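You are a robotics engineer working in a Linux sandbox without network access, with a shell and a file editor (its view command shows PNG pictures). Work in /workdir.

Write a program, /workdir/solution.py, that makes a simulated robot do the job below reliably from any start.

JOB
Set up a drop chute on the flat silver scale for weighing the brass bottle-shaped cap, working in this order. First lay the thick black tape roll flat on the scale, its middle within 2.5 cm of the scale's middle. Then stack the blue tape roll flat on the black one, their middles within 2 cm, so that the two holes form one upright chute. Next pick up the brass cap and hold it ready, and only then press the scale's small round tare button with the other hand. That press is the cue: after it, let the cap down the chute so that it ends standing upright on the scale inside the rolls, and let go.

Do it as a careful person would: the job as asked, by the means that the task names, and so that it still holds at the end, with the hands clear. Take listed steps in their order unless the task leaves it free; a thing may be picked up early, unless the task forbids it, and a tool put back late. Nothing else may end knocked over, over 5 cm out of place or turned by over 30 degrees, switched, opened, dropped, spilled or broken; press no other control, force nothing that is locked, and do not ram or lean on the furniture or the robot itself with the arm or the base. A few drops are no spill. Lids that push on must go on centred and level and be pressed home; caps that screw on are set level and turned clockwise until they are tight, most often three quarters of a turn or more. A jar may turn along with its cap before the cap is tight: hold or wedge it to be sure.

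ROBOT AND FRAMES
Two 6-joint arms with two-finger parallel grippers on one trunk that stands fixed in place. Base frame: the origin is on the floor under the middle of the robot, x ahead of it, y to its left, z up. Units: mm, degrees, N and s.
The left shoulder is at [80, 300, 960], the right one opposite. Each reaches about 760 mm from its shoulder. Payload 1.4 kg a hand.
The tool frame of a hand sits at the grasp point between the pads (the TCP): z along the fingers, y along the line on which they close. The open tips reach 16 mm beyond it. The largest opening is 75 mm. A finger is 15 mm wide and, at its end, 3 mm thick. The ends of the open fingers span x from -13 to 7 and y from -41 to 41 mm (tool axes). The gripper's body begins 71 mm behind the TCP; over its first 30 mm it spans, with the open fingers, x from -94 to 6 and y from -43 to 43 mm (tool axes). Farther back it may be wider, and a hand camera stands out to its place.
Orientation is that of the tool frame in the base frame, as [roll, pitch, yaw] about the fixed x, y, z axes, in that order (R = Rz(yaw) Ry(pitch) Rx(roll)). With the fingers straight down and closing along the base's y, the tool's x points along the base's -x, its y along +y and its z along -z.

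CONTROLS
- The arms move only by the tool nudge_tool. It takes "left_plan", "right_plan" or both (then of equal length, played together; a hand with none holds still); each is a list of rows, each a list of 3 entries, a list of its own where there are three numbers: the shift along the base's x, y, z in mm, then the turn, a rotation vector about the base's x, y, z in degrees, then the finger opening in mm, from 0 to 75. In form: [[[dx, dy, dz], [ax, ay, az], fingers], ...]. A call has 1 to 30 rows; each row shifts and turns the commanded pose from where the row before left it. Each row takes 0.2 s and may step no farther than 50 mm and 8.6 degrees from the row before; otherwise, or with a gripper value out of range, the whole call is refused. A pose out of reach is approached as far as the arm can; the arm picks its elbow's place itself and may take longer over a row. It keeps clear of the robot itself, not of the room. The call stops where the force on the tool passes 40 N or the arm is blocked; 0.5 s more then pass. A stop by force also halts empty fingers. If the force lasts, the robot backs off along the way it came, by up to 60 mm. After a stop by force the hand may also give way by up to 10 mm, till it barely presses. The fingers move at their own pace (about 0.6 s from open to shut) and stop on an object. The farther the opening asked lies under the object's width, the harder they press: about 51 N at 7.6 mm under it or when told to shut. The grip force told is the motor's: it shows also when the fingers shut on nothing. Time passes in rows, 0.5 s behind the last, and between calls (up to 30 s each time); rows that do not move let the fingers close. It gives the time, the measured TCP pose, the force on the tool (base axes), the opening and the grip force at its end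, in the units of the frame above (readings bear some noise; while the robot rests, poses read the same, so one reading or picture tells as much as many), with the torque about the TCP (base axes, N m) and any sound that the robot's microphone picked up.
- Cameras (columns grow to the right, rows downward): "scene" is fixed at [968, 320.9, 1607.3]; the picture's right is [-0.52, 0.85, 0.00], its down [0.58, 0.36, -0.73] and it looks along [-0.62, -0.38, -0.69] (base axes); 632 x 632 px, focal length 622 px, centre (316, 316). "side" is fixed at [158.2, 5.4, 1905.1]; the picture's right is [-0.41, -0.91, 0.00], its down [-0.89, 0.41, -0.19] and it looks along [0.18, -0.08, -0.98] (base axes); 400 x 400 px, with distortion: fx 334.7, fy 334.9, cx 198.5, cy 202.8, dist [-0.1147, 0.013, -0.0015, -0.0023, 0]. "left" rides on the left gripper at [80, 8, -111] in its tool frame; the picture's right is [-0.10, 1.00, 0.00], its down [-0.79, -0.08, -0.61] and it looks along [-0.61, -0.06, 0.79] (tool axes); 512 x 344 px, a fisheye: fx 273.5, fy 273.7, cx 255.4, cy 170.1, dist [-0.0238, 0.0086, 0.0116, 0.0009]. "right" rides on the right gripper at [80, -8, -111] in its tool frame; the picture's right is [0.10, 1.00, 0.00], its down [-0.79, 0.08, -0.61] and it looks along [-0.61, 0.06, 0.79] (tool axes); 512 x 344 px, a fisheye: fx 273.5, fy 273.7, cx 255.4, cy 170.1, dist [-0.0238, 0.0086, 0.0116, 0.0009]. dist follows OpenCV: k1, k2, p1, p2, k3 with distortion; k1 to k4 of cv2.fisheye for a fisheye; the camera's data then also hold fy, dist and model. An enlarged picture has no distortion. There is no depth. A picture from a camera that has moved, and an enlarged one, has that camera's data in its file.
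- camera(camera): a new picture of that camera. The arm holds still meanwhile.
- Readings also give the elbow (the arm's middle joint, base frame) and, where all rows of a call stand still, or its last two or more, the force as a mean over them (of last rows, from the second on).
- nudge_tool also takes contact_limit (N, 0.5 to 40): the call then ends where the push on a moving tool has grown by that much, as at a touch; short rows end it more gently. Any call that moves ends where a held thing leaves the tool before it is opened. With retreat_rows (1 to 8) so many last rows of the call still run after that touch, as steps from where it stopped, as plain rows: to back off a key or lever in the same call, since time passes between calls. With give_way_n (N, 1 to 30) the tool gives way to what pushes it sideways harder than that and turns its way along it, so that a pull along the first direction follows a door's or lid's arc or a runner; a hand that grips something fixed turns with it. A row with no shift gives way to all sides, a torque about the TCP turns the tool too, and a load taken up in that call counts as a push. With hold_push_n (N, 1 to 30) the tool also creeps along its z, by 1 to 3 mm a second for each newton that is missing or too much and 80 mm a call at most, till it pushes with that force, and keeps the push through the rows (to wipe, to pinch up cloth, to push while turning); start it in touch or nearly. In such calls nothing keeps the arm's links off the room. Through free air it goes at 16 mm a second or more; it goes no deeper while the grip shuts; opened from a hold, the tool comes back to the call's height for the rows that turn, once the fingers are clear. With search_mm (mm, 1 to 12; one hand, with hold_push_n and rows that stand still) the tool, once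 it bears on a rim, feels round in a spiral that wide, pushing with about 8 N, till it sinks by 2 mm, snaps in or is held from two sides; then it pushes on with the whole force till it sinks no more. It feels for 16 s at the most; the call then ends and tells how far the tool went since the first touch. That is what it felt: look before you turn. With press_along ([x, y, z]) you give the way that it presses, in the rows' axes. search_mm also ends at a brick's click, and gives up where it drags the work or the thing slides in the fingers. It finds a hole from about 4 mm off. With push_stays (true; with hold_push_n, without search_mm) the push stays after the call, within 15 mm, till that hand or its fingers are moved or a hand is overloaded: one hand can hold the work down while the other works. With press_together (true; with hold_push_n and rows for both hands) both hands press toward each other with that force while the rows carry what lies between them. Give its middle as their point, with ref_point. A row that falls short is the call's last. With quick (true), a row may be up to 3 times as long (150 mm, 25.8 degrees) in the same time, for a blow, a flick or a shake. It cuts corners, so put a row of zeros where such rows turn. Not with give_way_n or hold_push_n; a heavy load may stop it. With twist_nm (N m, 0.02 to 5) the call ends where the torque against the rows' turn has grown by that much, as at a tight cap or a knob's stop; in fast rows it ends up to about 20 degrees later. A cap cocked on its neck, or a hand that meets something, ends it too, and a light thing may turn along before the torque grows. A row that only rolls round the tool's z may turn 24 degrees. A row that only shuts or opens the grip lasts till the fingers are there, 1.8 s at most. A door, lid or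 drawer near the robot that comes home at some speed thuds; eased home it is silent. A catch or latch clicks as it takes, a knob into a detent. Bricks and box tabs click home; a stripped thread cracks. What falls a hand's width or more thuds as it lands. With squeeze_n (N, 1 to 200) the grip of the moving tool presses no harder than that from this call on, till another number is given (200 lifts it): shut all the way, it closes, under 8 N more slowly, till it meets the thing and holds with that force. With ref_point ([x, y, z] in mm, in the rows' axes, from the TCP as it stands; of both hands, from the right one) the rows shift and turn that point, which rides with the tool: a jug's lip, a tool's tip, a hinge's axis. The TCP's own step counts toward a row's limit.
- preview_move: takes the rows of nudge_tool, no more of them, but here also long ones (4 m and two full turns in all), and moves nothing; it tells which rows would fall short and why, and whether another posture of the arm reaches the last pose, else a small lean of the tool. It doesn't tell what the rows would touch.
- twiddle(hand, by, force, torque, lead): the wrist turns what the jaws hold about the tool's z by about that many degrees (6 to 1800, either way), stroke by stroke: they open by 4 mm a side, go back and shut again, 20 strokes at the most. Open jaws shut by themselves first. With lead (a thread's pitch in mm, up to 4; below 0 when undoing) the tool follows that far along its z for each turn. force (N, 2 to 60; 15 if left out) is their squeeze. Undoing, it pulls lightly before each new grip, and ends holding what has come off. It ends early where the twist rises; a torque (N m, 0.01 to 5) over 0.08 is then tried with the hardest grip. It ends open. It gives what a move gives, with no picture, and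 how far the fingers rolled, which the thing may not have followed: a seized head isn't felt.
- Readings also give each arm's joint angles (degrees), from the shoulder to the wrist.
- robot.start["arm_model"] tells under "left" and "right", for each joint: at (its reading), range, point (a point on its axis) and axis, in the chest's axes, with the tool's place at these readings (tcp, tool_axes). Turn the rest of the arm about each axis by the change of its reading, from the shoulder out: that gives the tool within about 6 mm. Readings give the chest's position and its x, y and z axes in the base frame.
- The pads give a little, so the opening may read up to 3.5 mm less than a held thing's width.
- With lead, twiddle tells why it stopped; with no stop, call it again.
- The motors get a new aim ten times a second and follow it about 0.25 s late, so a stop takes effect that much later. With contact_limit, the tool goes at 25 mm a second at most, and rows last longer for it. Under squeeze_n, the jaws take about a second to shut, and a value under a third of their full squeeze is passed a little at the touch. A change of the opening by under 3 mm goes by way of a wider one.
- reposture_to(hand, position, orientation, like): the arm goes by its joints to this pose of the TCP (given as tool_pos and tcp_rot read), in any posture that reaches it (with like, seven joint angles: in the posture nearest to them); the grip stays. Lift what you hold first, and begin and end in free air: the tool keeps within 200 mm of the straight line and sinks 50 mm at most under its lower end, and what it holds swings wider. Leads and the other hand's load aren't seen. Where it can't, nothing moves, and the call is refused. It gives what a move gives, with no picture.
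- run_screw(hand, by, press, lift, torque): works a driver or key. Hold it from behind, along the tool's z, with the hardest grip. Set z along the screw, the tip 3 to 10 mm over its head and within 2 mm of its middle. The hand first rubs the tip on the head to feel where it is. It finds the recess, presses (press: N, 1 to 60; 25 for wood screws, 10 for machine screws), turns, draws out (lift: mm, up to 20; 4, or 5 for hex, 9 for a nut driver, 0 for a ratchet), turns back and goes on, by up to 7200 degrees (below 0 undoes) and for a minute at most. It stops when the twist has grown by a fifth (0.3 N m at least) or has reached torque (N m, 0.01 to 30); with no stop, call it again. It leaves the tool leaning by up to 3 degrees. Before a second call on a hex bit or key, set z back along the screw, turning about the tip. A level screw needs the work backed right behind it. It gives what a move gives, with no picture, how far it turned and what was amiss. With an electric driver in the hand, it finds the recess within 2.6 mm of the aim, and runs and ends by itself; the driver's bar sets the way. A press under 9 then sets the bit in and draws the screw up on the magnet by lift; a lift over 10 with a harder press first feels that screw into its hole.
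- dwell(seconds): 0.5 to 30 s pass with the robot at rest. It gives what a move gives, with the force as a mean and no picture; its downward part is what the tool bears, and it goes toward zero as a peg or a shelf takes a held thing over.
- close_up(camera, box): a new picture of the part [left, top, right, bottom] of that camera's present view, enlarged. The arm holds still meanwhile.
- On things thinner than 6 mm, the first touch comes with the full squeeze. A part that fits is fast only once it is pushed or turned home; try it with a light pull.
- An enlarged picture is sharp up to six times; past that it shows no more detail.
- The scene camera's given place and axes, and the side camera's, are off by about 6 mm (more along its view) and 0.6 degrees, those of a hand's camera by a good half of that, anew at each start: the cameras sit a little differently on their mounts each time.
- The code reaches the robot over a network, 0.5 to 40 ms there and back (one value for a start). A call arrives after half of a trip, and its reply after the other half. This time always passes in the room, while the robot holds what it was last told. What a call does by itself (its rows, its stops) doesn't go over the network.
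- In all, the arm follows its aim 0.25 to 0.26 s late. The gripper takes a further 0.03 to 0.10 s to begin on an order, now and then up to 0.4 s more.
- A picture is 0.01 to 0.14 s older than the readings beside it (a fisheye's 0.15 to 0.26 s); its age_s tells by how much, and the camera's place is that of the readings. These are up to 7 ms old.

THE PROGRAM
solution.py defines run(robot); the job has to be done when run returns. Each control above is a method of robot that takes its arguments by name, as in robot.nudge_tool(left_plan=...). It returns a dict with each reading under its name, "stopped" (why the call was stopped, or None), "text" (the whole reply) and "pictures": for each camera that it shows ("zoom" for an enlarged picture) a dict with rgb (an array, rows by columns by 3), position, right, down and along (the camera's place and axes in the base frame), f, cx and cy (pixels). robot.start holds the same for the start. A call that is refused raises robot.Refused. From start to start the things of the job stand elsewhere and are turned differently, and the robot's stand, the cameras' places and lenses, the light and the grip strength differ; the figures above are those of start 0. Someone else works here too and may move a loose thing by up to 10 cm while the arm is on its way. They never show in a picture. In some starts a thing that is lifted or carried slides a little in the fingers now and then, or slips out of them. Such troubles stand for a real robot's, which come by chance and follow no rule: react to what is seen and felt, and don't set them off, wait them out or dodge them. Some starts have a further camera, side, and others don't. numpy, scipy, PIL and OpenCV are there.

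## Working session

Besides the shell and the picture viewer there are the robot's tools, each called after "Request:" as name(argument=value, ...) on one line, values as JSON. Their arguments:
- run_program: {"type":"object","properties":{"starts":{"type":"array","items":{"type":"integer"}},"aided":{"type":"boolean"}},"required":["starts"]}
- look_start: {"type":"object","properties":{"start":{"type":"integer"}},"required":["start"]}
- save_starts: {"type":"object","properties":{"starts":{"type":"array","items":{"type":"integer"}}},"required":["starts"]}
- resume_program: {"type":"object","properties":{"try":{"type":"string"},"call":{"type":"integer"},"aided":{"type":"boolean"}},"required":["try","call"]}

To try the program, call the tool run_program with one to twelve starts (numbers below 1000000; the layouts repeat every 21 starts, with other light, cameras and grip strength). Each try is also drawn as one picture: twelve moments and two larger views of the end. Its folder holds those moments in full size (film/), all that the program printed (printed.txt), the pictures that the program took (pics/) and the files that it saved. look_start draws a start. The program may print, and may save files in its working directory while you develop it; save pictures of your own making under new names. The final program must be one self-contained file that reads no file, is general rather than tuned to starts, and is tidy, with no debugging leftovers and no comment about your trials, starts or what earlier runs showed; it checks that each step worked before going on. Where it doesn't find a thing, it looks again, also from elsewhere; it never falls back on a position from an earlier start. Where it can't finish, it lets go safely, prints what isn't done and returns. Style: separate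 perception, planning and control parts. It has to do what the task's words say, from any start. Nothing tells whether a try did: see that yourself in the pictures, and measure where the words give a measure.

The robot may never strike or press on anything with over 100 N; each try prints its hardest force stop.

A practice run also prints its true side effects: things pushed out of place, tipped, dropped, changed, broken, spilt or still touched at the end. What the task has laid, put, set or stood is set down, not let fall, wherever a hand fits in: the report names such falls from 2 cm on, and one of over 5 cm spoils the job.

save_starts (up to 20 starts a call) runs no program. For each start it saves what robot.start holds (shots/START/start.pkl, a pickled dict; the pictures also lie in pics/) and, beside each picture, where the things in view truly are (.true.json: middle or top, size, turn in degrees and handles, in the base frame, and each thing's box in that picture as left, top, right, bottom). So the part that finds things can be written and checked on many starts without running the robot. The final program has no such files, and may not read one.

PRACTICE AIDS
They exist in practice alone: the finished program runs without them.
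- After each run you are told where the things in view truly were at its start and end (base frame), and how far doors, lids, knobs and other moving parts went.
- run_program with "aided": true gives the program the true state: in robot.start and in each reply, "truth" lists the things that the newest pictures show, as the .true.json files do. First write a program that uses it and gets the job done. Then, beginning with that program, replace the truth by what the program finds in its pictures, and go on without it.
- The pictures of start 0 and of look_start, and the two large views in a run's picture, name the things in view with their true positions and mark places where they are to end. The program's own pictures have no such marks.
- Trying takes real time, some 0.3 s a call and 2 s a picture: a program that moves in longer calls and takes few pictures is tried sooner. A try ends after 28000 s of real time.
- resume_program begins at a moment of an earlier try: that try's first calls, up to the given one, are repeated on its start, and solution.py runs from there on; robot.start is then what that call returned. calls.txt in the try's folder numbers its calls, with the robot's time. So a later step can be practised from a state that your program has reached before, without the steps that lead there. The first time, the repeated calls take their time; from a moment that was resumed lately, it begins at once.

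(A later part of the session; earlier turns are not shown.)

View /workdir/runs/031_start64/film.png

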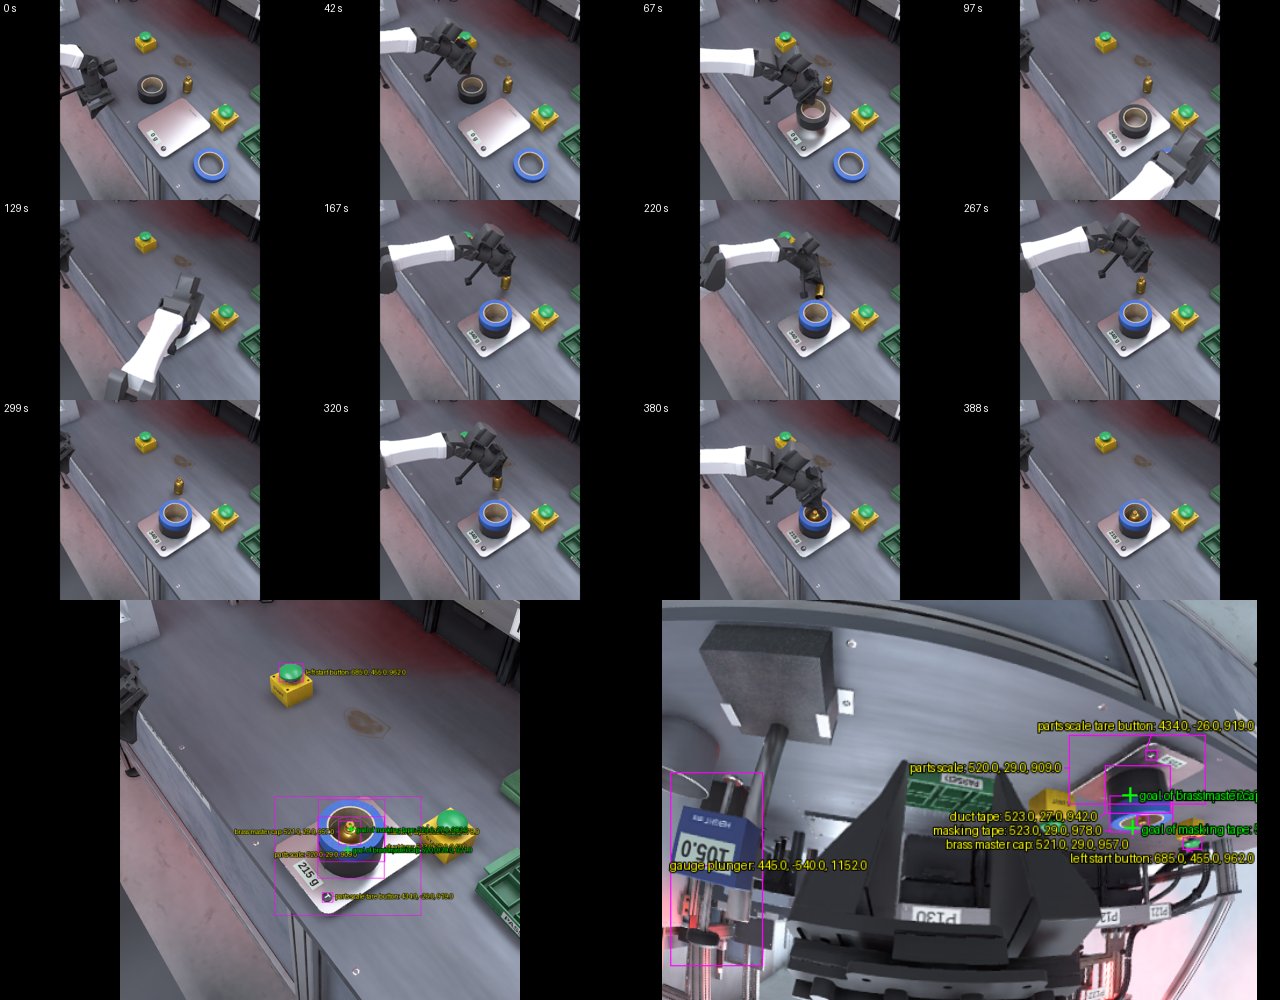

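View /workdir/runs/031_start56/film.png

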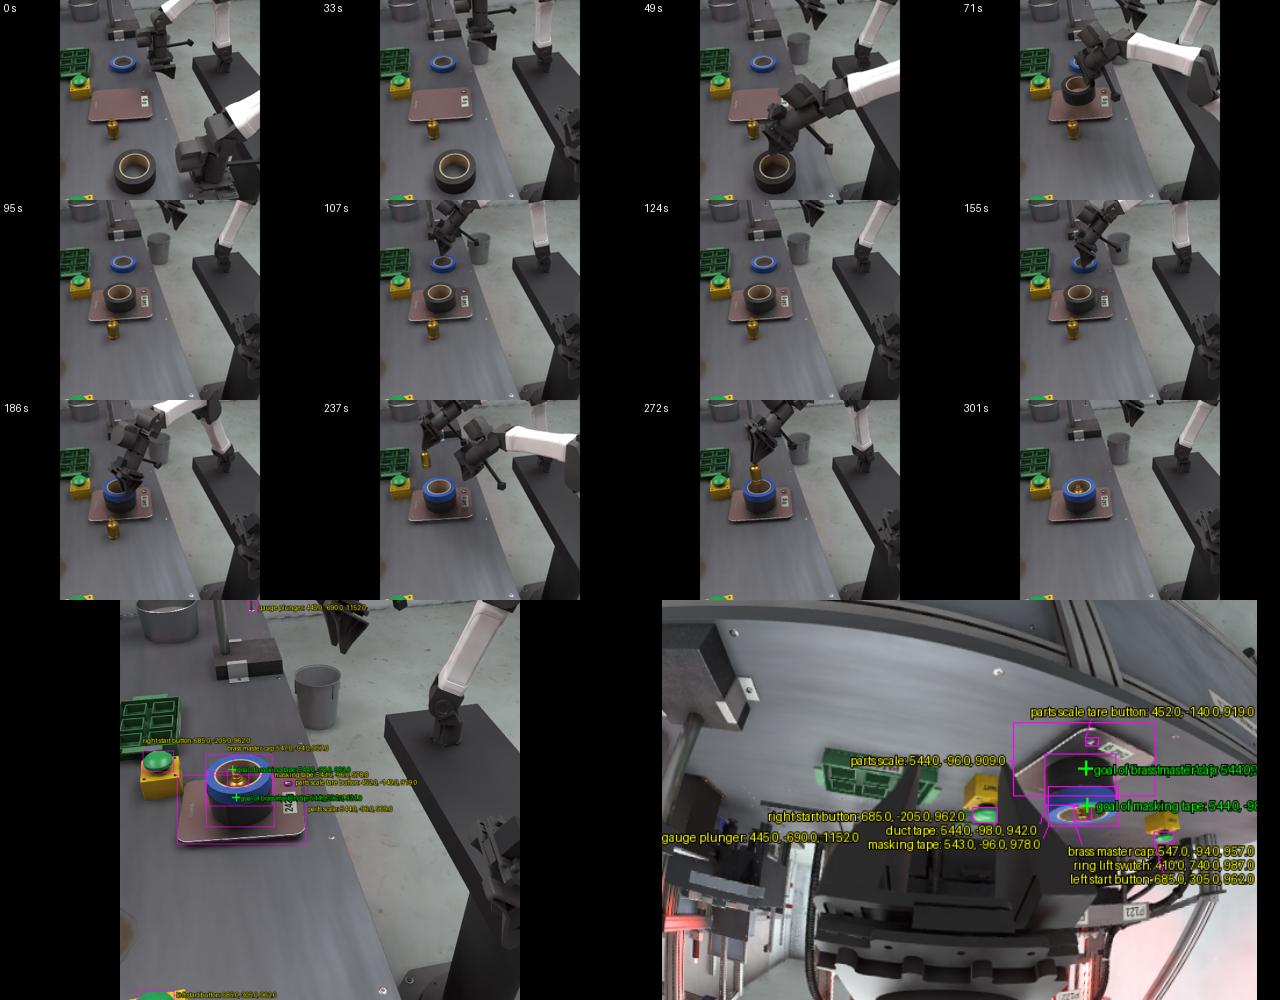

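View /workdir/runs/031_start60/film.png

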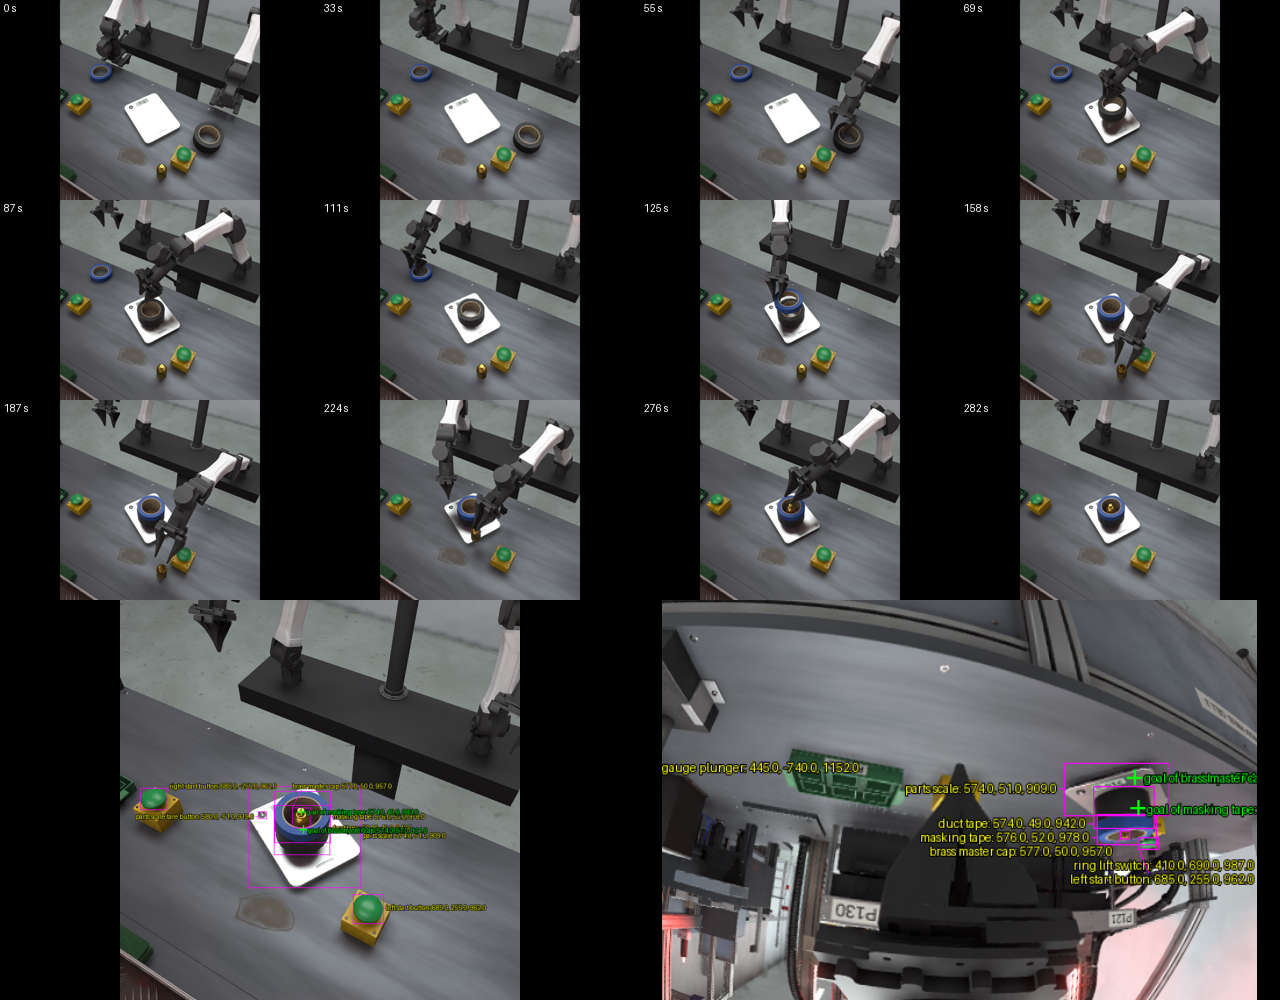

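Request:
run_program(starts=[66,67,68,69,70,71,72,73,74,75,76,77])

```text
start 66: the program ran to its end; ended at 347 s after 224 calls; force stops 0; side effects: none; picture: runs/032_start66/film.png
truly, at the start (base frame, mm): duct tape middle [522.0, 449.0, 924.0], turned 103.0 degrees; parts scale middle [487.0, 117.0, 909.0], turned 175.0 degrees; masking tape middle [473.0, -150.0, 912.0], turned 175.0 degrees; brass master cap middle [533.0, 298.0, 939.0], turned -80.0 degrees; parts scale tare button middle [440.0, 208.0, 919.0], slid to -0.0 (shut 0.0, open 2.0); count button middle [290.0, 690.0, 984.0], slid to -0.0 (shut 0.0, open 4.0); park button middle [290.0, 760.0, 984.0], slid to -0.0 (shut 0.0, open 4.0); ring lift switch middle [410.0, 690.0, 987.0], turned to 0.0 degrees (shut 0.0, open 60.0); load button middle [290.0, 830.0, 984.0], slid to -0.0 (shut 0.0, open 4.0); red light switch middle [410.0, 790.0, 987.0], turned to 60.0 degrees (shut 0.0, open 60.0); right start button middle [685.0, -255.0, 962.0], slid to -0.0 (shut 0.0, open 4.0); lane dial middle [290.0, 926.0, 986.0], turned to 0.0 degrees (shut 0.0, open 150.0); pocket tray middle [718.0, -460.0, 915.0], turned -93.0 degrees; air pressure knob middle [410.0, 900.0, 986.0], turned to 180.0 degrees (shut 0.0, open 270.0)
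truly, at the end (base frame, mm): duct tape middle [488.0, 115.0, 942.0], turned -47.0 degrees; parts scale middle [487.0, 117.0, 909.0], turned 175.0 degrees; masking tape middle [489.0, 115.0, 978.0], turned -149.0 degrees; brass master cap middle [491.0, 114.0, 957.0], turned -103.0 degrees; parts scale tare button middle [440.0, 208.0, 919.0], slid to -0.0 (shut 0.0, open 2.0); count button middle [290.0, 690.0, 984.0], slid to -0.0 (shut 0.0, open 4.0); ring lift switch middle [410.0, 690.0, 987.0], turned to 0.0 degrees (shut 0.0, open 60.0); park button middle [290.0, 760.0, 984.0], slid to -0.0 (shut 0.0, open 4.0); gauge plunger middle [445.0, -740.0, 1152.0], slid to -0.0 (shut 0.0, open 32.0); left start button middle [685.0, 255.0, 962.0], slid to -0.0 (shut 0.0, open 4.0); right start button middle [685.0, -255.0, 962.0], slid to -0.0 (shut 0.0, open 4.0)
truly, parts that move: parts scale tare button slides from 0 (shut) to 2 (open) mm: -0 at the start, -0 to 2 on the way, -0 at the end; count button slides from 0 (shut) to 4 (open) mm: -0 at the start, -0 to -0 on the way, -0 at the end; park button slides from 0 (shut) to 4 (open) mm: -0 at the start, -0 to -0 on the way, -0 at the end; ring lift switch turns from 0 (shut) to 60 (open) degrees: 0 at the start, 0 to 0 on the way, 0 at the end; load button slides from 0 (shut) to 4 (open) mm: -0 at the start, -0 to -0 on the way, -0 at the end; red light switch turns from 0 (shut) to 60 (open) degrees: 60 at the start, 60 to 60 on the way, 60 at the end; right start button slides from 0 (shut) to 4 (open) mm: -0 at the start, -0 to -0 on the way, -0 at the end; lane dial turns from 0 (shut) to 150 (open) degrees: 0 at the start, 0 to 0 on the way, 0 at the end
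Setback: the black roll has slipped out of the fingers.
Setback: the black roll has slipped out of the fingers.
Done: the cap stands upright in the chute on the tared scale.

start 67: the program ran to its end; ended at 249 s after 163 calls; force stops 0; side effects: none; picture: runs/032_start67/film.png
truly, at the start (base frame, mm): duct tape middle [427.0, 258.0, 924.0], turned -176.0 degrees; parts scale middle [529.0, -50.0, 909.0], turned -90.0 degrees; masking tape middle [511.0, -257.0, 912.0], turned -122.0 degrees; brass master cap middle [618.0, 110.0, 939.0], turned -40.0 degrees; parts scale tare button middle [443.0, -105.0, 919.0], slid to -0.0 (shut 0.0, open 2.0); count button middle [290.0, 690.0, 984.0], slid to -0.0 (shut 0.0, open 4.0); ring lift switch middle [410.0, 690.0, 987.0], turned to 0.0 degrees (shut 0.0, open 60.0); right start button middle [685.0, -255.0, 962.0], slid to -0.0 (shut 0.0, open 4.0); park button middle [290.0, 760.0, 984.0], slid to -0.0 (shut 0.0, open 4.0); left start button middle [685.0, 255.0, 962.0], slid to -0.0 (shut 0.0, open 4.0); pocket tray middle [718.0, -460.0, 915.0], turned -93.0 degrees; red light switch middle [410.0, 790.0, 987.0], turned to 60.0 degrees (shut 0.0, open 60.0)
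truly, at the end (base frame, mm): duct tape middle [530.0, -52.0, 942.0], turned 151.0 degrees; parts scale middle [529.0, -50.0, 909.0], turned -90.0 degrees; masking tape middle [532.0, -50.0, 978.0], turned -103.0 degrees; brass master cap middle [531.0, -51.0, 957.0], turned -58.0 degrees; parts scale tare button middle [443.0, -105.0, 919.0], slid to -0.0 (shut 0.0, open 2.0); count button middle [290.0, 690.0, 984.0], slid to -0.0 (shut 0.0, open 4.0); ring lift switch middle [410.0, 690.0, 987.0], turned to 0.0 degrees (shut 0.0, open 60.0); park button middle [290.0, 760.0, 984.0], slid to -0.0 (shut 0.0, open 4.0); gauge plunger middle [445.0, -740.0, 1152.0], slid to -0.0 (shut 0.0, open 32.0); left start button middle [685.0, 255.0, 962.0], slid to -0.0 (shut 0.0, open 4.0); right start button middle [685.0, -255.0, 962.0], slid to -0.0 (shut 0.0, open 4.0)
truly, parts that move: parts scale tare button slides from 0 (shut) to 2 (open) mm: -0 at the start, -0 to 2 on the way, -0 at the end; count button slides from 0 (shut) to 4 (open) mm: -0 at the start, -0 to -0 on the way, -0 at the end; ring lift switch turns from 0 (shut) to 60 (open) degrees: 0 at the start, 0 to 0 on the way, 0 at the end; right start button slides from 0 (shut) to 4 (open) mm: -0 at the start, -0 to -0 on the way, -0 at the end; park button slides from 0 (shut) to 4 (open) mm: -0 at the start, -0 to -0 on the way, -0 at the end; left start button slides from 0 (shut) to 4 (open) mm: -0 at the start, -0 to -0 on the way, -0 at the end; red light switch turns from 0 (shut) to 60 (open) degrees: 60 at the start, 60 to 60 on the way, 60 at the end; gauge plunger slides from 0 (shut) to 32 (open) mm: -0 at the start, -0 to -0 on the way, -0 at the end
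Done: the cap stands upright in the chute on the tared scale.

start 68: the program ran to its end; ended at 241 s after 162 calls; force stops 0; side effects: none; picture: runs/032_start68/film.png
truly, at the start (base frame, mm): duct tape middle [449.0, 191.0, 924.0], turned 155.0 degrees; parts scale middle [499.0, 12.0, 909.0], turned -88.0 degrees; masking tape middle [436.0, -211.0, 912.0], turned 71.0 degrees; brass master cap middle [695.0, 118.0, 939.0], turned -144.0 degrees; parts scale tare button middle [415.0, -46.0, 919.0], slid to -0.0 (shut 0.0, open 2.0); pocket tray middle [718.0, -260.0, 915.0], turned -93.0 degrees; left start button middle [685.0, 455.0, 962.0], slid to -0.0 (shut 0.0, open 4.0)
truly, at the end (base frame, mm): duct tape middle [500.0, 11.0, 942.0], turned 142.0 degrees; parts scale middle [499.0, 12.0, 909.0], turned -88.0 degrees; masking tape middle [502.0, 13.0, 978.0], turned 84.0 degrees; brass master cap middle [502.0, 10.0, 957.0], turned -163.0 degrees; parts scale tare button middle [415.0, -46.0, 919.0], slid to -0.0 (shut 0.0, open 2.0); gauge plunger middle [445.0, -540.0, 1152.0], slid to -0.0 (shut 0.0, open 32.0); left start button middle [685.0, 455.0, 962.0], slid to -0.0 (shut 0.0, open 4.0)
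truly, parts that move: parts scale tare button slides from 0 (shut) to 2 (open) mm: -0 at the start, -0 to 2 on the way, -0 at the end; left start button slides from 0 (shut) to 4 (open) mm: -0 at the start, -0 to -0 on the way, -0 at the end; gauge plunger slides from 0 (shut) to 32 (open) mm: -0 at the start, -0 to -0 on the way, -0 at the end; right start button slides from 0 (shut) to 4 (open) mm: -0 at the start, -0 to -0 on the way, -0 at the end
Done: the cap stands upright in the chute on the tared scale.

start 69: the program ran to its end; ended at 337 s after 232 calls; force stops 1, the hardest at 40 N; side effects: none; picture: runs/032_start69/film.png
truly, at the start (base frame, mm): duct tape middle [433.0, 470.0, 924.0], turned 135.0 degrees; parts scale middle [421.0, 186.0, 909.0], turned 12.0 degrees; masking tape middle [389.0, -147.0, 912.0], turned 158.0 degrees; brass master cap middle [594.0, 440.0, 939.0], turned -38.0 degrees; parts scale tare button middle [493.0, 113.0, 919.0], slid to -0.0 (shut 0.0, open 2.0); count button middle [240.0, 690.0, 984.0], slid to -0.0 (shut 0.0, open 4.0); park button middle [240.0, 760.0, 984.0], slid to -0.0 (shut 0.0, open 4.0); ring lift switch middle [360.0, 690.0, 987.0], turned to 0.0 degrees (shut 0.0, open 60.0); load button middle [240.0, 830.0, 984.0], slid to -0.0 (shut 0.0, open 4.0); red light switch middle [360.0, 790.0, 987.0], turned to 60.0 degrees (shut 0.0, open 60.0); gauge plunger middle [395.0, -740.0, 1152.0], slid to -0.0 (shut 0.0, open 32.0); lane dial middle [240.0, 926.0, 986.0], turned to 0.0 degrees (shut 0.0, open 150.0); air pressure knob middle [360.0, 900.0, 986.0], turned to 180.0 degrees (shut 0.0, open 270.0); pocket tray middle [668.0, -460.0, 915.0], turned -93.0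 degrees
truly, at the end (base frame, mm): duct tape middle [417.0, 179.0, 942.0], turned 83.0 degrees; parts scale middle [419.0, 178.0, 909.0], turned 11.0 degrees; masking tape middle [418.0, 180.0, 978.0], turned -168.0 degrees; brass master cap middle [418.0, 179.0, 957.0], turned -68.0 degrees; parts scale tare button middle [490.0, 105.0, 919.0], slid to -0.0 (shut 0.0, open 2.0); ring lift switch middle [360.0, 690.0, 987.0], turned to 0.0 degrees (shut 0.0, open 60.0); right start button middle [635.0, -255.0, 962.0], slid to -0.0 (shut 0.0, open 4.0); left start button middle [635.0, 255.0, 962.0], slid to -0.0 (shut 0.0, open 4.0); gauge plunger middle [395.0, -740.0, 1152.0], slid to -0.0 (shut 0.0, open 32.0); pocket tray middle [668.0, -460.0, 915.0], turned -93.0 degrees; red light switch middle [360.0, 790.0, 987.0], turned to 60.0 degrees (shut 0.0, open 60.0)
truly, parts that move: parts scale tare button slides from 0 (shut) to 2 (open) mm: -0 at the start, -0 to 2 on the way, -0 at the end; count button slides from 0 (shut) to 4 (open) mm: -0 at the start, -0 to -0 on the way, -0 at the end; park button slides from 0 (shut) to 4 (open) mm: -0 at the start, -0 to -0 on the way, -0 at the end; ring lift switch turns from 0 (shut) to 60 (open) degrees: 0 at the start, 0 to 0 on the way, 0 at the end; load button slides from 0 (shut) to 4 (open) mm: -0 at the start, -0 to -0 on the way, -0 at the end; red light switch turns from 0 (shut) to 60 (open) degrees: 60 at the start, 60 to 60 on the way, 60 at the end; gauge plunger slides from 0 (shut) to 32 (open) mm: -0 at the start, -0 to -0 on the way, -0 at the end; lane dial turns from 0 (shut) to 150 (open) degrees: 0 at the start, 0 to 0 on the way, 0 at the end
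The robot reports: stopped in row 4 (left hand): the force on the tool passed its limit at 40 N (the readings are from after the stop); the commanded pose is now the measured one.
Setback: a move of the left hand was stopped.
Done: the cap stands upright in the chute on the tared scale.

start 70: the program ran to its end; ended at 244 s after 156 calls; force stops 0; side effects: none; picture: runs/032_start70/film.png
truly, at the start (base frame, mm): duct tape middle [558.0, 269.0, 924.0], turned -2.0 degrees; parts scale middle [580.0, 63.0, 909.0], turned 173.0 degrees; masking tape middle [560.0, -219.0, 912.0], turned -171.0 degrees; brass master cap middle [709.0, 326.0, 939.0], turned 32.0 degrees; parts scale tare button middle [536.0, 155.0, 919.0], slid to -0.0 (shut 0.0, open 2.0); left start button middle [785.0, 255.0, 962.0], slid to -0.0 (shut 0.0, open 4.0); right start button middle [785.0, -255.0, 962.0], slid to -0.0 (shut 0.0, open 4.0)
truly, at the end (base frame, mm): duct tape middle [579.0, 61.0, 942.0], turned -18.0 degrees; parts scale middle [580.0, 63.0, 909.0], turned 173.0 degrees; masking tape middle [578.0, 64.0, 978.0], turned -163.0 degrees; brass master cap middle [577.0, 62.0, 957.0], turned 5.0 degrees; parts scale tare button middle [536.0, 155.0, 919.0], slid to -0.0 (shut 0.0, open 2.0); count button middle [390.0, 690.0, 984.0], slid to -0.0 (shut 0.0, open 4.0); ring lift switch middle [510.0, 690.0, 987.0], turned to 0.0 degrees (shut 0.0, open 60.0); park button middle [390.0, 760.0, 984.0], slid to -0.0 (shut 0.0, open 4.0)
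truly, parts that move: parts scale tare button slides from 0 (shut) to 2 (open) mm: -0 at the start, -0 to 2 on the way, -0 at the end; left start button slides from 0 (shut) to 4 (open) mm: -0 at the start, -0 to -0 on the way, -0 at the end; right start button slides from 0 (shut) to 4 (open) mm: -0 at the start, -0 to -0 on the way, -0 at the end; count button slides from 0 (shut) to 4 (open) mm: -0 at the start, -0 to -0 on the way, -0 at the end; ring lift switch turns from 0 (shut) to 60 (open) degrees: 0 at the start, 0 to 0 on the way, 0 at the end; park button slides from 0 (shut) to 4 (open) mm: -0 at the start, -0 to -0 on the way, -0 at the end
Done: the cap stands upright in the chute on the tared scale.

start 71: the program ran to its end; ended at 240 s after 156 calls; force stops 0; side effects: none; picture: runs/032_start71/film.png
truly, at the start (base frame, mm): duct tape middle [543.0, 279.0, 924.0], turned 121.0 degrees; parts scale middle [536.0, -17.0, 909.0], turned 16.0 degrees; masking tape middle [457.0, -333.0, 912.0], turned -67.0 degrees; brass master cap middle [688.0, 66.0, 939.0], turned -127.0 degrees; parts scale tare button middle [613.0, -84.0, 919.0], slid to -0.0 (shut 0.0, open 2.0); ring lift switch middle [360.0, 640.0, 987.0], turned to 0.0 degrees (shut 0.0, open 60.0); count button middle [240.0, 640.0, 984.0], slid to -0.0 (shut 0.0, open 4.0); left start button middle [635.0, 205.0, 962.0], slid to -0.0 (shut 0.0, open 4.0); gauge plunger middle [395.0, -790.0, 1152.0], slid to -0.0 (shut 0.0, open 32.0); park button middle [240.0, 710.0, 984.0], slid to -0.0 (shut 0.0, open 4.0); right start button middle [635.0, -305.0, 962.0], slid to -0.0 (shut 0.0, open 4.0); red light switch middle [360.0, 740.0, 987.0], turned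 to 60.0 degrees (shut 0.0, open 60.0)
truly, at the end (base frame, mm): duct tape middle [536.0, -19.0, 942.0], turned 94.0 degrees; parts scale middle [536.0, -17.0, 909.0], turned 16.0 degrees; masking tape middle [537.0, -17.0, 978.0], turned -21.0 degrees; brass master cap middle [536.0, -18.0, 957.0], turned -140.0 degrees; parts scale tare button middle [613.0, -84.0, 919.0], slid to -0.0 (shut 0.0, open 2.0); ring lift switch middle [360.0, 640.0, 987.0], turned to 0.0 degrees (shut 0.0, open 60.0); right start button middle [635.0, -305.0, 962.0], slid to -0.0 (shut 0.0, open 4.0); red light switch middle [360.0, 740.0, 987.0], turned to 60.0 degrees (shut 0.0, open 60.0); left start button middle [635.0, 205.0, 962.0], slid to -0.0 (shut 0.0, open 4.0); pocket tray middle [668.0, -510.0, 915.0], turned -93.0 degrees
truly, parts that move: parts scale tare button slides from 0 (shut) to 2 (open) mm: -0 at the start, -0 to 2 on the way, -0 at the end; ring lift switch turns from 0 (shut) to 60 (open) degrees: 0 at the start, 0 to 0 on the way, 0 at the end; count button slides from 0 (shut) to 4 (open) mm: -0 at the start, -0 to -0 on the way, -0 at the end; left start button slides from 0 (shut) to 4 (open) mm: -0 at the start, -0 to -0 on the way, -0 at the end; gauge plunger slides from 0 (shut) to 32 (open) mm: -0 at the start, -0 to -0 on the way, -0 at the end; park button slides from 0 (shut) to 4 (open) mm: -0 at the start, -0 to -0 on the way, -0 at the end; right start button slides from 0 (shut) to 4 (open) mm: -0 at the start, -0 to -0 on the way, -0 at the end; red light switch turns from 0 (shut) to 60 (open) degrees: 60 at the start, 60 to 60 on the way, 60 at the end
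Done: the cap stands upright in the chute on the tared scale.

start 72: the program ran to its end; ended at 257 s after 164 calls; force stops 0; side effects: none; picture: runs/032_start72/film.png
truly, at the start (base frame, mm): duct tape middle [514.0, 382.0, 924.0], turned 104.0 degrees; parts scale middle [542.0, 138.0, 909.0], turned -158.0 degrees; masking tape middle [567.0, -90.0, 912.0], turned -52.0 degrees; brass master cap middle [661.0, 371.0, 939.0], turned -27.0 degrees; parts scale tare button middle [459.0, 197.0, 919.0], slid to -0.0 (shut 0.0, open 2.0); count button middle [290.0, 690.0, 984.0], slid to -0.0 (shut 0.0, open 4.0); park button middle [290.0, 760.0, 984.0], slid to -0.0 (shut 0.0, open 4.0); ring lift switch middle [410.0, 690.0, 987.0], turned to 0.0 degrees (shut 0.0, open 60.0); load button middle [290.0, 830.0, 984.0], slid to -0.0 (shut 0.0, open 4.0); red light switch middle [410.0, 790.0, 987.0], turned to 60.0 degrees (shut 0.0, open 60.0); right start button middle [685.0, -255.0, 962.0], slid to -0.0 (shut 0.0, open 4.0); lane dial middle [290.0, 926.0, 986.0], turned to 0.0 degrees (shut 0.0, open 150.0); pocket tray middle [718.0, -460.0, 915.0], turned -93.0 degrees; air pressure knob middle [410.0, 900.0, 986.0], turned to 180.0 degrees (shut 0.0, open 270.0)
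truly, at the end (base frame, mm): duct tape middle [542.0, 138.0, 942.0], turned 72.0 degrees; parts scale middle [542.0, 138.0, 909.0], turned -158.0 degrees; masking tape middle [545.0, 138.0, 978.0], turned -28.0 degrees; brass master cap middle [541.0, 139.0, 957.0], turned -52.0 degrees; parts scale tare button middle [459.0, 197.0, 919.0], slid to -0.0 (shut 0.0, open 2.0); count button middle [290.0, 690.0, 984.0], slid to -0.0 (shut 0.0, open 4.0); ring lift switch middle [410.0, 690.0, 987.0], turned to 0.0 degrees (shut 0.0, open 60.0); park button middle [290.0, 760.0, 984.0], slid to -0.0 (shut 0.0, open 4.0); gauge plunger middle [445.0, -740.0, 1152.0], slid to -0.0 (shut 0.0, open 32.0); left start button middle [685.0, 255.0, 962.0], slid to -0.0 (shut 0.0, open 4.0); right start button middle [685.0, -255.0, 962.0], slid to -0.0 (shut 0.0, open 4.0)
truly, parts that move: parts scale tare button slides from 0 (shut) to 2 (open) mm: -0 at the start, -0 to 2 on the way, -0 at the end; count button slides from 0 (shut) to 4 (open) mm: -0 at the start, -0 to -0 on the way, -0 at the end; park button slides from 0 (shut) to 4 (open) mm: -0 at the start, -0 to -0 on the way, -0 at the end; ring lift switch turns from 0 (shut) to 60 (open) degrees: 0 at the start, 0 to 0 on the way, 0 at the end; load button slides from 0 (shut) to 4 (open) mm: -0 at the start, -0 to -0 on the way, -0 at the end; red light switch turns from 0 (shut) to 60 (open) degrees: 60 at the start, 60 to 60 on the way, 60 at the end; right start button slides from 0 (shut) to 4 (open) mm: -0 at the start, -0 to -0 on the way, -0 at the end; lane dial turns from 0 (shut) to 150 (open) degrees: 0 at the start, 0 to 0 on the way, 0 at the end
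Done: the cap stands upright in the chute on the tared scale.

start 73: the program ran to its end; ended at 364 s after 246 calls; force stops 0; side effects: none; picture: runs/032_start73/film.png
truly, at the start (base frame, mm): duct tape middle [497.0, 145.0, 924.0], turned -85.0 degrees; parts scale middle [564.0, -95.0, 909.0], turned -76.0 degrees; masking tape middle [512.0, -278.0, 912.0], turned -85.0 degrees; brass master cap middle [619.0, 151.0, 939.0], turned 33.0 degrees; parts scale tare button middle [494.0, -169.0, 919.0], slid to -0.0 (shut 0.0, open 2.0); right start button middle [685.0, -255.0, 962.0], slid to -0.0 (shut 0.0, open 4.0); left start button middle [685.0, 255.0, 962.0], slid to -0.0 (shut 0.0, open 4.0); count button middle [290.0, 690.0, 984.0], slid to -0.0 (shut 0.0, open 4.0); ring lift switch middle [410.0, 690.0, 987.0], turned to 0.0 degrees (shut 0.0, open 60.0); pocket tray middle [718.0, -460.0, 915.0], turned -93.0 degrees
truly, at the end (base frame, mm): duct tape middle [565.0, -96.0, 942.0], turned -105.0 degrees; parts scale middle [564.0, -95.0, 909.0], turned -76.0 degrees; masking tape middle [565.0, -94.0, 978.0], turned -74.0 degrees; brass master cap middle [567.0, -97.0, 957.0], turned 36.0 degrees; parts scale tare button middle [494.0, -169.0, 919.0], slid to -0.0 (shut 0.0, open 2.0); count button middle [290.0, 690.0, 984.0], slid to -0.0 (shut 0.0, open 4.0); ring lift switch middle [410.0, 690.0, 987.0], turned to 0.0 degrees (shut 0.0, open 60.0); park button middle [290.0, 760.0, 984.0], slid to -0.0 (shut 0.0, open 4.0); gauge plunger middle [445.0, -740.0, 1152.0], slid to -0.0 (shut 0.0, open 32.0); right start button middle [685.0, -255.0, 962.0], slid to -0.0 (shut 0.0, open 4.0); left start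 button middle [685.0, 255.0, 962.0], slid to -0.0 (shut 0.0, open 4.0)
truly, parts that move: parts scale tare button slides from 0 (shut) to 2 (open) mm: -0 at the start, -0 to 2 on the way, -0 at the end; right start button slides from 0 (shut) to 4 (open) mm: -0 at the start, -0 to -0 on the way, -0 at the end; left start button slides from 0 (shut) to 4 (open) mm: -0 at the start, -0 to -0 on the way, -0 at the end; count button slides from 0 (shut) to 4 (open) mm: -0 at the start, -0 to -0 on the way, -0 at the end; ring lift switch turns from 0 (shut) to 60 (open) degrees: 0 at the start, 0 to 0 on the way, 0 at the end; park button slides from 0 (shut) to 4 (open) mm: -0 at the start, -0 to -0 on the way, -0 at the end; gauge plunger slides from 0 (shut) to 32 (open) mm: -0 at the start, -0 to -0 on the way, -0 at the end
Setback: the brass cap has slipped out of the fingers.
Done: the cap stands upright in the chute on the tared scale.

start 74: the program ran to its end; ended at 253 s after 161 calls; force stops 0; side effects: none; picture: runs/032_start74/film.png
truly, at the start (base frame, mm): duct tape middle [436.0, 210.0, 924.0], turned 150.0 degrees; parts scale middle [501.0, -76.0, 909.0], turned -113.0 degrees; masking tape middle [527.0, -296.0, 912.0], turned -163.0 degrees; brass master cap middle [732.0, 165.0, 939.0], turned 77.0 degrees; parts scale tare button middle [400.0, -94.0, 919.0], slid to -0.0 (shut 0.0, open 2.0); left start button middle [685.0, 355.0, 962.0], slid to -0.0 (shut 0.0, open 4.0); right start button middle [685.0, -155.0, 962.0], slid to -0.0 (shut 0.0, open 4.0); pocket tray middle [718.0, -360.0, 915.0], turned -93.0 degrees; count button middle [290.0, 790.0, 984.0], slid to -0.0 (shut 0.0, open 4.0);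 ring lift switch middle [410.0, 790.0, 987.0], turned to 0.0 degrees (shut 0.0, open 60.0)
truly, at the end (base frame, mm): duct tape middle [503.0, -76.0, 942.0], turned 121.0 degrees; parts scale middle [501.0, -76.0, 909.0], turned -113.0 degrees; masking tape middle [503.0, -75.0, 978.0], turned -140.0 degrees; brass master cap middle [504.0, -77.0, 957.0], turned 48.0 degrees; parts scale tare button middle [400.0, -94.0, 919.0], slid to -0.0 (shut 0.0, open 2.0); gauge plunger middle [445.0, -640.0, 1152.0], slid to -0.0 (shut 0.0, open 32.0); left start button middle [685.0, 355.0, 962.0], slid to -0.0 (shut 0.0, open 4.0); count button middle [290.0, 790.0, 984.0], slid to -0.0 (shut 0.0, open 4.0)
truly, parts that move: parts scale tare button slides from 0 (shut) to 2 (open) mm: -0 at the start, -0 to 2 on the way, -0 at the end; left start button slides from 0 (shut) to 4 (open) mm: -0 at the start, -0 to -0 on the way, -0 at the end; right start button slides from 0 (shut) to 4 (open) mm: -0 at the start, -0 to -0 on the way, -0 at the end; count button slides from 0 (shut) to 4 (open) mm: -0 at the start, -0 to -0 on the way, -0 at the end; ring lift switch turns from 0 (shut) to 60 (open) degrees: 0 at the start, 0 to 0 on the way, 0 at the end; gauge plunger slides from 0 (shut) to 32 (open) mm: -0 at the start, -0 to -0 on the way, -0 at the end
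Done: the cap stands upright in the chute on the tared scale.

start 75: the program ran to its end; ended at 249 s after 159 calls; force stops 0; side effects: none; picture: runs/032_start75/film.png
truly, at the start (base frame, mm): duct tape middle [476.0, 373.0, 924.0], turned 109.0 degrees; parts scale middle [495.0, 107.0, 909.0], turned -178.0 degrees; masking tape middle [542.0, -84.0, 912.0], turned -2.0 degrees; brass master cap middle [676.0, 201.0, 939.0], turned 28.0 degrees; parts scale tare button middle [437.0, 191.0, 919.0], slid to -0.0 (shut 0.0, open 2.0); count button middle [290.0, 690.0, 984.0], slid to -0.0 (shut 0.0, open 4.0); park button middle [290.0, 760.0, 984.0], slid to -0.0 (shut 0.0, open 4.0); ring lift switch middle [410.0, 690.0, 987.0], turned to 0.0 degrees (shut 0.0, open 60.0); load button middle [290.0, 830.0, 984.0], slid to -0.0 (shut 0.0, open 4.0); red light switch middle [410.0, 790.0, 987.0], turned to 60.0 degrees (shut 0.0, open 60.0); right start button middle [685.0, -255.0, 962.0], slid to -0.0 (shut 0.0, open 4.0); lane dial middle [290.0, 926.0, 986.0], turned to 0.0 degrees (shut 0.0, open 150.0); pocket tray middle [718.0, -460.0, 915.0], turned -93.0 degrees; air pressure knob middle [410.0, 900.0, 986.0], turned to 180.0 degrees (shut 0.0, open 270.0)
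truly, at the end (base frame, mm): duct tape middle [495.0, 106.0, 942.0], turned 71.0 degrees; parts scale middle [495.0, 107.0, 909.0], turned -178.0 degrees; masking tape middle [494.0, 107.0, 978.0], turned 7.0 degrees; brass master cap middle [497.0, 107.0, 957.0], turned 26.0 degrees; parts scale tare button middle [437.0, 191.0, 919.0], slid to -0.0 (shut 0.0, open 2.0); count button middle [290.0, 690.0, 984.0], slid to -0.0 (shut 0.0, open 4.0); ring lift switch middle [410.0, 690.0, 987.0], turned to 0.0 degrees (shut 0.0, open 60.0); park button middle [290.0, 760.0, 984.0], slid to -0.0 (shut 0.0, open 4.0); gauge plunger middle [445.0, -740.0, 1152.0], slid to -0.0 (shut 0.0, open 32.0); right start button middle [685.0, -255.0, 962.0], slid to -0.0 (shut 0.0, open 4.0); left start button middle [685.0, 255.0, 962.0], slid to -0.0 (shut 0.0, open 4.0)
truly, parts that move: parts scale tare button slides from 0 (shut) to 2 (open) mm: -0 at the start, -0 to 2 on the way, -0 at the end; count button slides from 0 (shut) to 4 (open) mm: -0 at the start, -0 to -0 on the way, -0 at the end; park button slides from 0 (shut) to 4 (open) mm: -0 at the start, -0 to -0 on the way, -0 at the end; ring lift switch turns from 0 (shut) to 60 (open) degrees: 0 at the start, 0 to 0 on the way, 0 at the end; load button slides from 0 (shut) to 4 (open) mm: -0 at the start, -0 to -0 on the way, -0 at the end; red light switch turns from 0 (shut) to 60 (open) degrees: 60 at the start, 60 to 60 on the way, 60 at the end; right start button slides from 0 (shut) to 4 (open) mm: -0 at the start, -0 to -0 on the way, -0 at the end; lane dial turns from 0 (shut) to 150 (open) degrees: 0 at the start, 0 to 0 on the way, 0 at the end
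Done: the cap stands upright in the chute on the tared scale.

start 76: the program ran to its end; ended at 245 s after 158 calls; force stops 0; side effects: none; picture: runs/032_start76/film.png
truly, at the start (base frame, mm): duct tape middle [534.0, 384.0, 924.0], turned -138.0 degrees; parts scale middle [411.0, 35.0, 909.0], turned -178.0 degrees; masking tape middle [517.0, -178.0, 912.0], turned 172.0 degrees; brass master cap middle [699.0, 146.0, 939.0], turned -122.0 degrees; parts scale tare button middle [353.0, 119.0, 919.0], slid to -0.0 (shut 0.0, open 2.0); gauge plunger middle [395.0, -590.0, 1152.0], slid to -0.0 (shut 0.0, open 32.0); count button middle [240.0, 840.0, 984.0], slid to -0.0 (shut 0.0, open 4.0); ring lift switch middle [360.0, 840.0, 987.0], turned to 0.0 degrees (shut 0.0, open 60.0); park button middle [240.0, 910.0, 984.0], slid to -0.0 (shut 0.0, open 4.0); left start button middle [635.0, 405.0, 962.0], slid to -0.0 (shut 0.0, open 4.0)
truly, at the end (base frame, mm): duct tape middle [412.0, 32.0, 942.0], turned 179.0 degrees; parts scale middle [411.0, 35.0, 909.0], turned -178.0 degrees; masking tape middle [414.0, 35.0, 978.0], turned -162.0 degrees; brass master cap middle [415.0, 32.0, 957.0], turned -143.0 degrees; parts scale tare button middle [353.0, 119.0, 919.0], slid to -0.0 (shut 0.0, open 2.0); gauge plunger middle [395.0, -590.0, 1152.0], slid to -0.0 (shut 0.0, open 32.0); left start button middle [635.0, 405.0, 962.0], slid to -0.0 (shut 0.0, open 4.0); pocket tray middle [668.0, -310.0, 915.0], turned -93.0 degrees; right start button middle [635.0, -105.0, 962.0], slid to -0.0 (shut 0.0, open 4.0)
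truly, parts that move: parts scale tare button slides from 0 (shut) to 2 (open) mm: -0 at the start, -0 to 2 on the way, -0 at the end; gauge plunger slides from 0 (shut) to 32 (open) mm: -0 at the start, -0 to -0 on the way, -0 at the end; count button slides from 0 (shut) to 4 (open) mm: -0 at the start, -0 to -0 on the way, -0 at the end; ring lift switch turns from 0 (shut) to 60 (open) degrees: 0 at the start, 0 to 0 on the way, 0 at the end; park button slides from 0 (shut) to 4 (open) mm: -0 at the start, -0 to -0 on the way, -0 at the end; left start button slides from 0 (shut) to 4 (open) mm: -0 at the start, -0 to -0 on the way, -0 at the end; right start button slides from 0 (shut) to 4 (open) mm: -0 at the start, -0 to -0 on the way, -0 at the end
Done: the cap stands upright in the chute on the tared scale.

start 77: the program ran to its end; ended at 268 s after 172 calls; force stops 0; side effects: none; picture: runs/032_start77/film.png
truly, at the start (base frame, mm): duct tape middle [536.0, 209.0, 924.0], turned -161.0 degrees; parts scale middle [544.0, -96.0, 909.0], turned -97.0 degrees; masking tape middle [507.0, -362.0, 912.0], turned 26.0 degrees; brass master cap middle [582.0, 45.0, 939.0], turned -14.0 degrees; parts scale tare button middle [452.0, -140.0, 919.0], slid to -0.0 (shut 0.0, open 2.0); left start button middle [685.0, 305.0, 962.0], slid to -0.0 (shut 0.0, open 4.0); right start button middle [685.0, -205.0, 962.0], slid to -0.0 (shut 0.0, open 4.0); pocket tray middle [718.0, -410.0, 915.0], turned -93.0 degrees
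truly, at the end (base frame, mm): duct tape middle [544.0, -97.0, 942.0], turned -169.0 degrees; parts scale middle [544.0, -96.0, 909.0], turned -97.0 degrees; masking tape middle [545.0, -96.0, 978.0], turned 60.0 degrees; brass master cap middle [545.0, -96.0, 957.0], turned -12.0 degrees; parts scale tare button middle [452.0, -140.0, 919.0], slid to -0.0 (shut 0.0, open 2.0); gauge plunger middle [445.0, -690.0, 1152.0], slid to -0.0 (shut 0.0, open 32.0); count button middle [290.0, 740.0, 984.0], slid to -0.0 (shut 0.0, open 4.0); ring lift switch middle [410.0, 740.0, 987.0], turned to 0.0 degrees (shut 0.0, open 60.0); left start button middle [685.0, 305.0, 962.0], slid to -0.0 (shut 0.0, open 4.0); right start button middle [685.0, -205.0, 962.0], slid to -0.0 (shut 0.0, open 4.0)
truly, parts that move: parts scale tare button slides from 0 (shut) to 2 (open) mm: -0 at the start, -0 to 2 on the way, -0 at the end; left start button slides from 0 (shut) to 4 (open) mm: -0 at the start, -0 to -0 on the way, -0 at the end; right start button slides from 0 (shut) to 4 (open) mm: -0 at the start, -0 to -0 on the way, -0 at the end; count button slides from 0 (shut) to 4 (open) mm: -0 at the start, -0 to -0 on the way, -0 at the end; ring lift switch turns from 0 (shut) to 60 (open) degrees: 0 at the start, 0 to 0 on the way, 0 at the end; gauge plunger slides from 0 (shut) to 32 (open) mm: -0 at the start, -0 to -0 on the way, -0 at the end
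Done: the cap stands upright in the chute on the tared scale.
```

```bash
cd /workdir && cut -c1-200 runs/032_start69/calls.txt | sed -n 1,110p; ls runs/032_start69/pics | head -80
```

```text
1 3.4 s close_up
2 6.6 s close_up
3 8.0 s close_up
4 9.4 s close_up
5 10.3 s close_up
6 19.6 s close_up
7 24.2 s nudge_tool
8 25.2 s dwell
9 25.2 s camera
10 28.5 s nudge_tool
11 29.5 s dwell
12 29.5 s camera
13 30.0 s camera
14 32.2 s nudge_tool
15 35.6 s nudge_tool
16 35.6 s camera
17 36.8 s dwell
18 36.8 s camera
19 39.0 s nudge_tool
20 40.8 s nudge_tool
21 42.3 s nudge_tool
22 42.3 s camera
23 43.5 s dwell
24 43.5 s camera
25 45.9 s nudge_tool
26 47.6 s nudge_tool
27 49.2 s nudge_tool
28 50.2 s dwell
29 50.2 s camera
30 51.8 s nudge_tool
31 54.0 s nudge_tool
32 55.9 s nudge_tool
33 55.9 s camera
34 57.1 s dwell
35 57.2 s camera
36 61.8 s nudge_tool
37 61.8 s camera
38 63.2 s dwell
39 63.2 s camera
40 64.7 s dwell
41 64.7 s camera
42 66.9 s nudge_tool
43 68.7 s nudge_tool
44 70.4 s nudge_tool
45 71.9 s nudge_tool
46 73.7 s nudge_tool
47 75.4 s nudge_tool
48 77.1 s nudge_tool
49 78.8 s nudge_tool
50 80.6 s nudge_tool
51 82.3 s nudge_tool
52 84.0 s nudge_tool
53 85.8 s nudge_tool
54 87.5 s nudge_tool
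55 88.5 s dwell
56 88.5 s camera
57 91.4 s nudge_tool
58 93.3 s nudge_tool
59 95.2 s nudge_tool
60 97.2 s nudge_tool
61 98.4 s nudge_tool
62 100.4 s nudge_tool
63 102.3 s nudge_tool
64 102.3 s camera
65 103.7 s dwell
66 103.7 s camera
67 109.4 s nudge_tool
68 109.4 s camera
69 110.6 s dwell
70 110.6 s camera
71 112.1 s dwell
72 112.1 s camera
73 114.4 s nudge_tool
74 116.3 s nudge_tool
75 117.8 s nudge_tool
76 118.8 s dwell
77 118.9 s camera
78 120.8 s nudge_tool
79 122.7 s nudge_tool
80 123.8 s nudge_tool
81 125.1 s nudge_tool
82 127.5 s nudge_tool
83 127.5 s camera
84 128.6 s dwell
85 128.6 s camera
86 132.2 s nudge_tool
87 132.2 s camera
88 136.5 s nudge_tool
89 136.5 s camera
90 137.7 s dwell
91 137.8 s camera
92 140.0 s nudge_tool
93 141.7 s nudge_tool
94 143.2 s nudge_tool
95 143.2 s camera
96 144.4 s dwell
97 144.4 s camera
98 146.5 s nudge_tool
99 148.2 s nudge_tool
100 149.2 s dwell
101 149.2 s camera
102 150.7 s nudge_tool
103 152.9 s nudge_tool
104 154.8 s nudge_tool
105 154.8 s camera
106 156.1 s dwell
107 156.1 s camera
108 160.4 s nudge_tool
109 160.4 s camera
110 161.6 s dwell
000_left.json
000_left.png
000_right.json
000_right.png
000_scene.json
000_scene.png
000_side.json
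000_side.png
001_zoom.json
001_zoom.png
002_zoom.json
002_zoom.png
004_zoom.json
004_zoom.png
005_zoom.json
005_zoom.png
006_zoom.json
006_zoom.png
007_zoom.json
007_zoom.png
012_left.json
012_left.png
015_right.json
015_right.png
016_scene.json
016_scene.png
020_scene.json
020_scene.png
022_left.json
022_left.png
027_scene.json
027_scene.png
029_left.json
029_left.png
035_left.json
035_left.png
040_scene.json
040_scene.png
042_left.json
042_left.png
045_scene.json
045_scene.png
047_left.json
047_left.png
049_left.json
049_left.png
068_left.json
068_left.png
079_scene.json
079_scene.png
081_left.json
081_left.png
084_scene.json
084_scene.png
086_left.json
086_left.png
088_left.json
088_left.png
094_left.json
094_left.png
101_scene.json
101_scene.png
103_left.json
103_left.png
105_scene.json
105_scene.png
107_scene.json
107_scene.png
109_left.json
109_left.png
113_scene.json
113_scene.png
115_left.json
115_left.png
119_left.json
119_left.png
124_scene.json
124_scene.png
126_left.json
126_left.png
```

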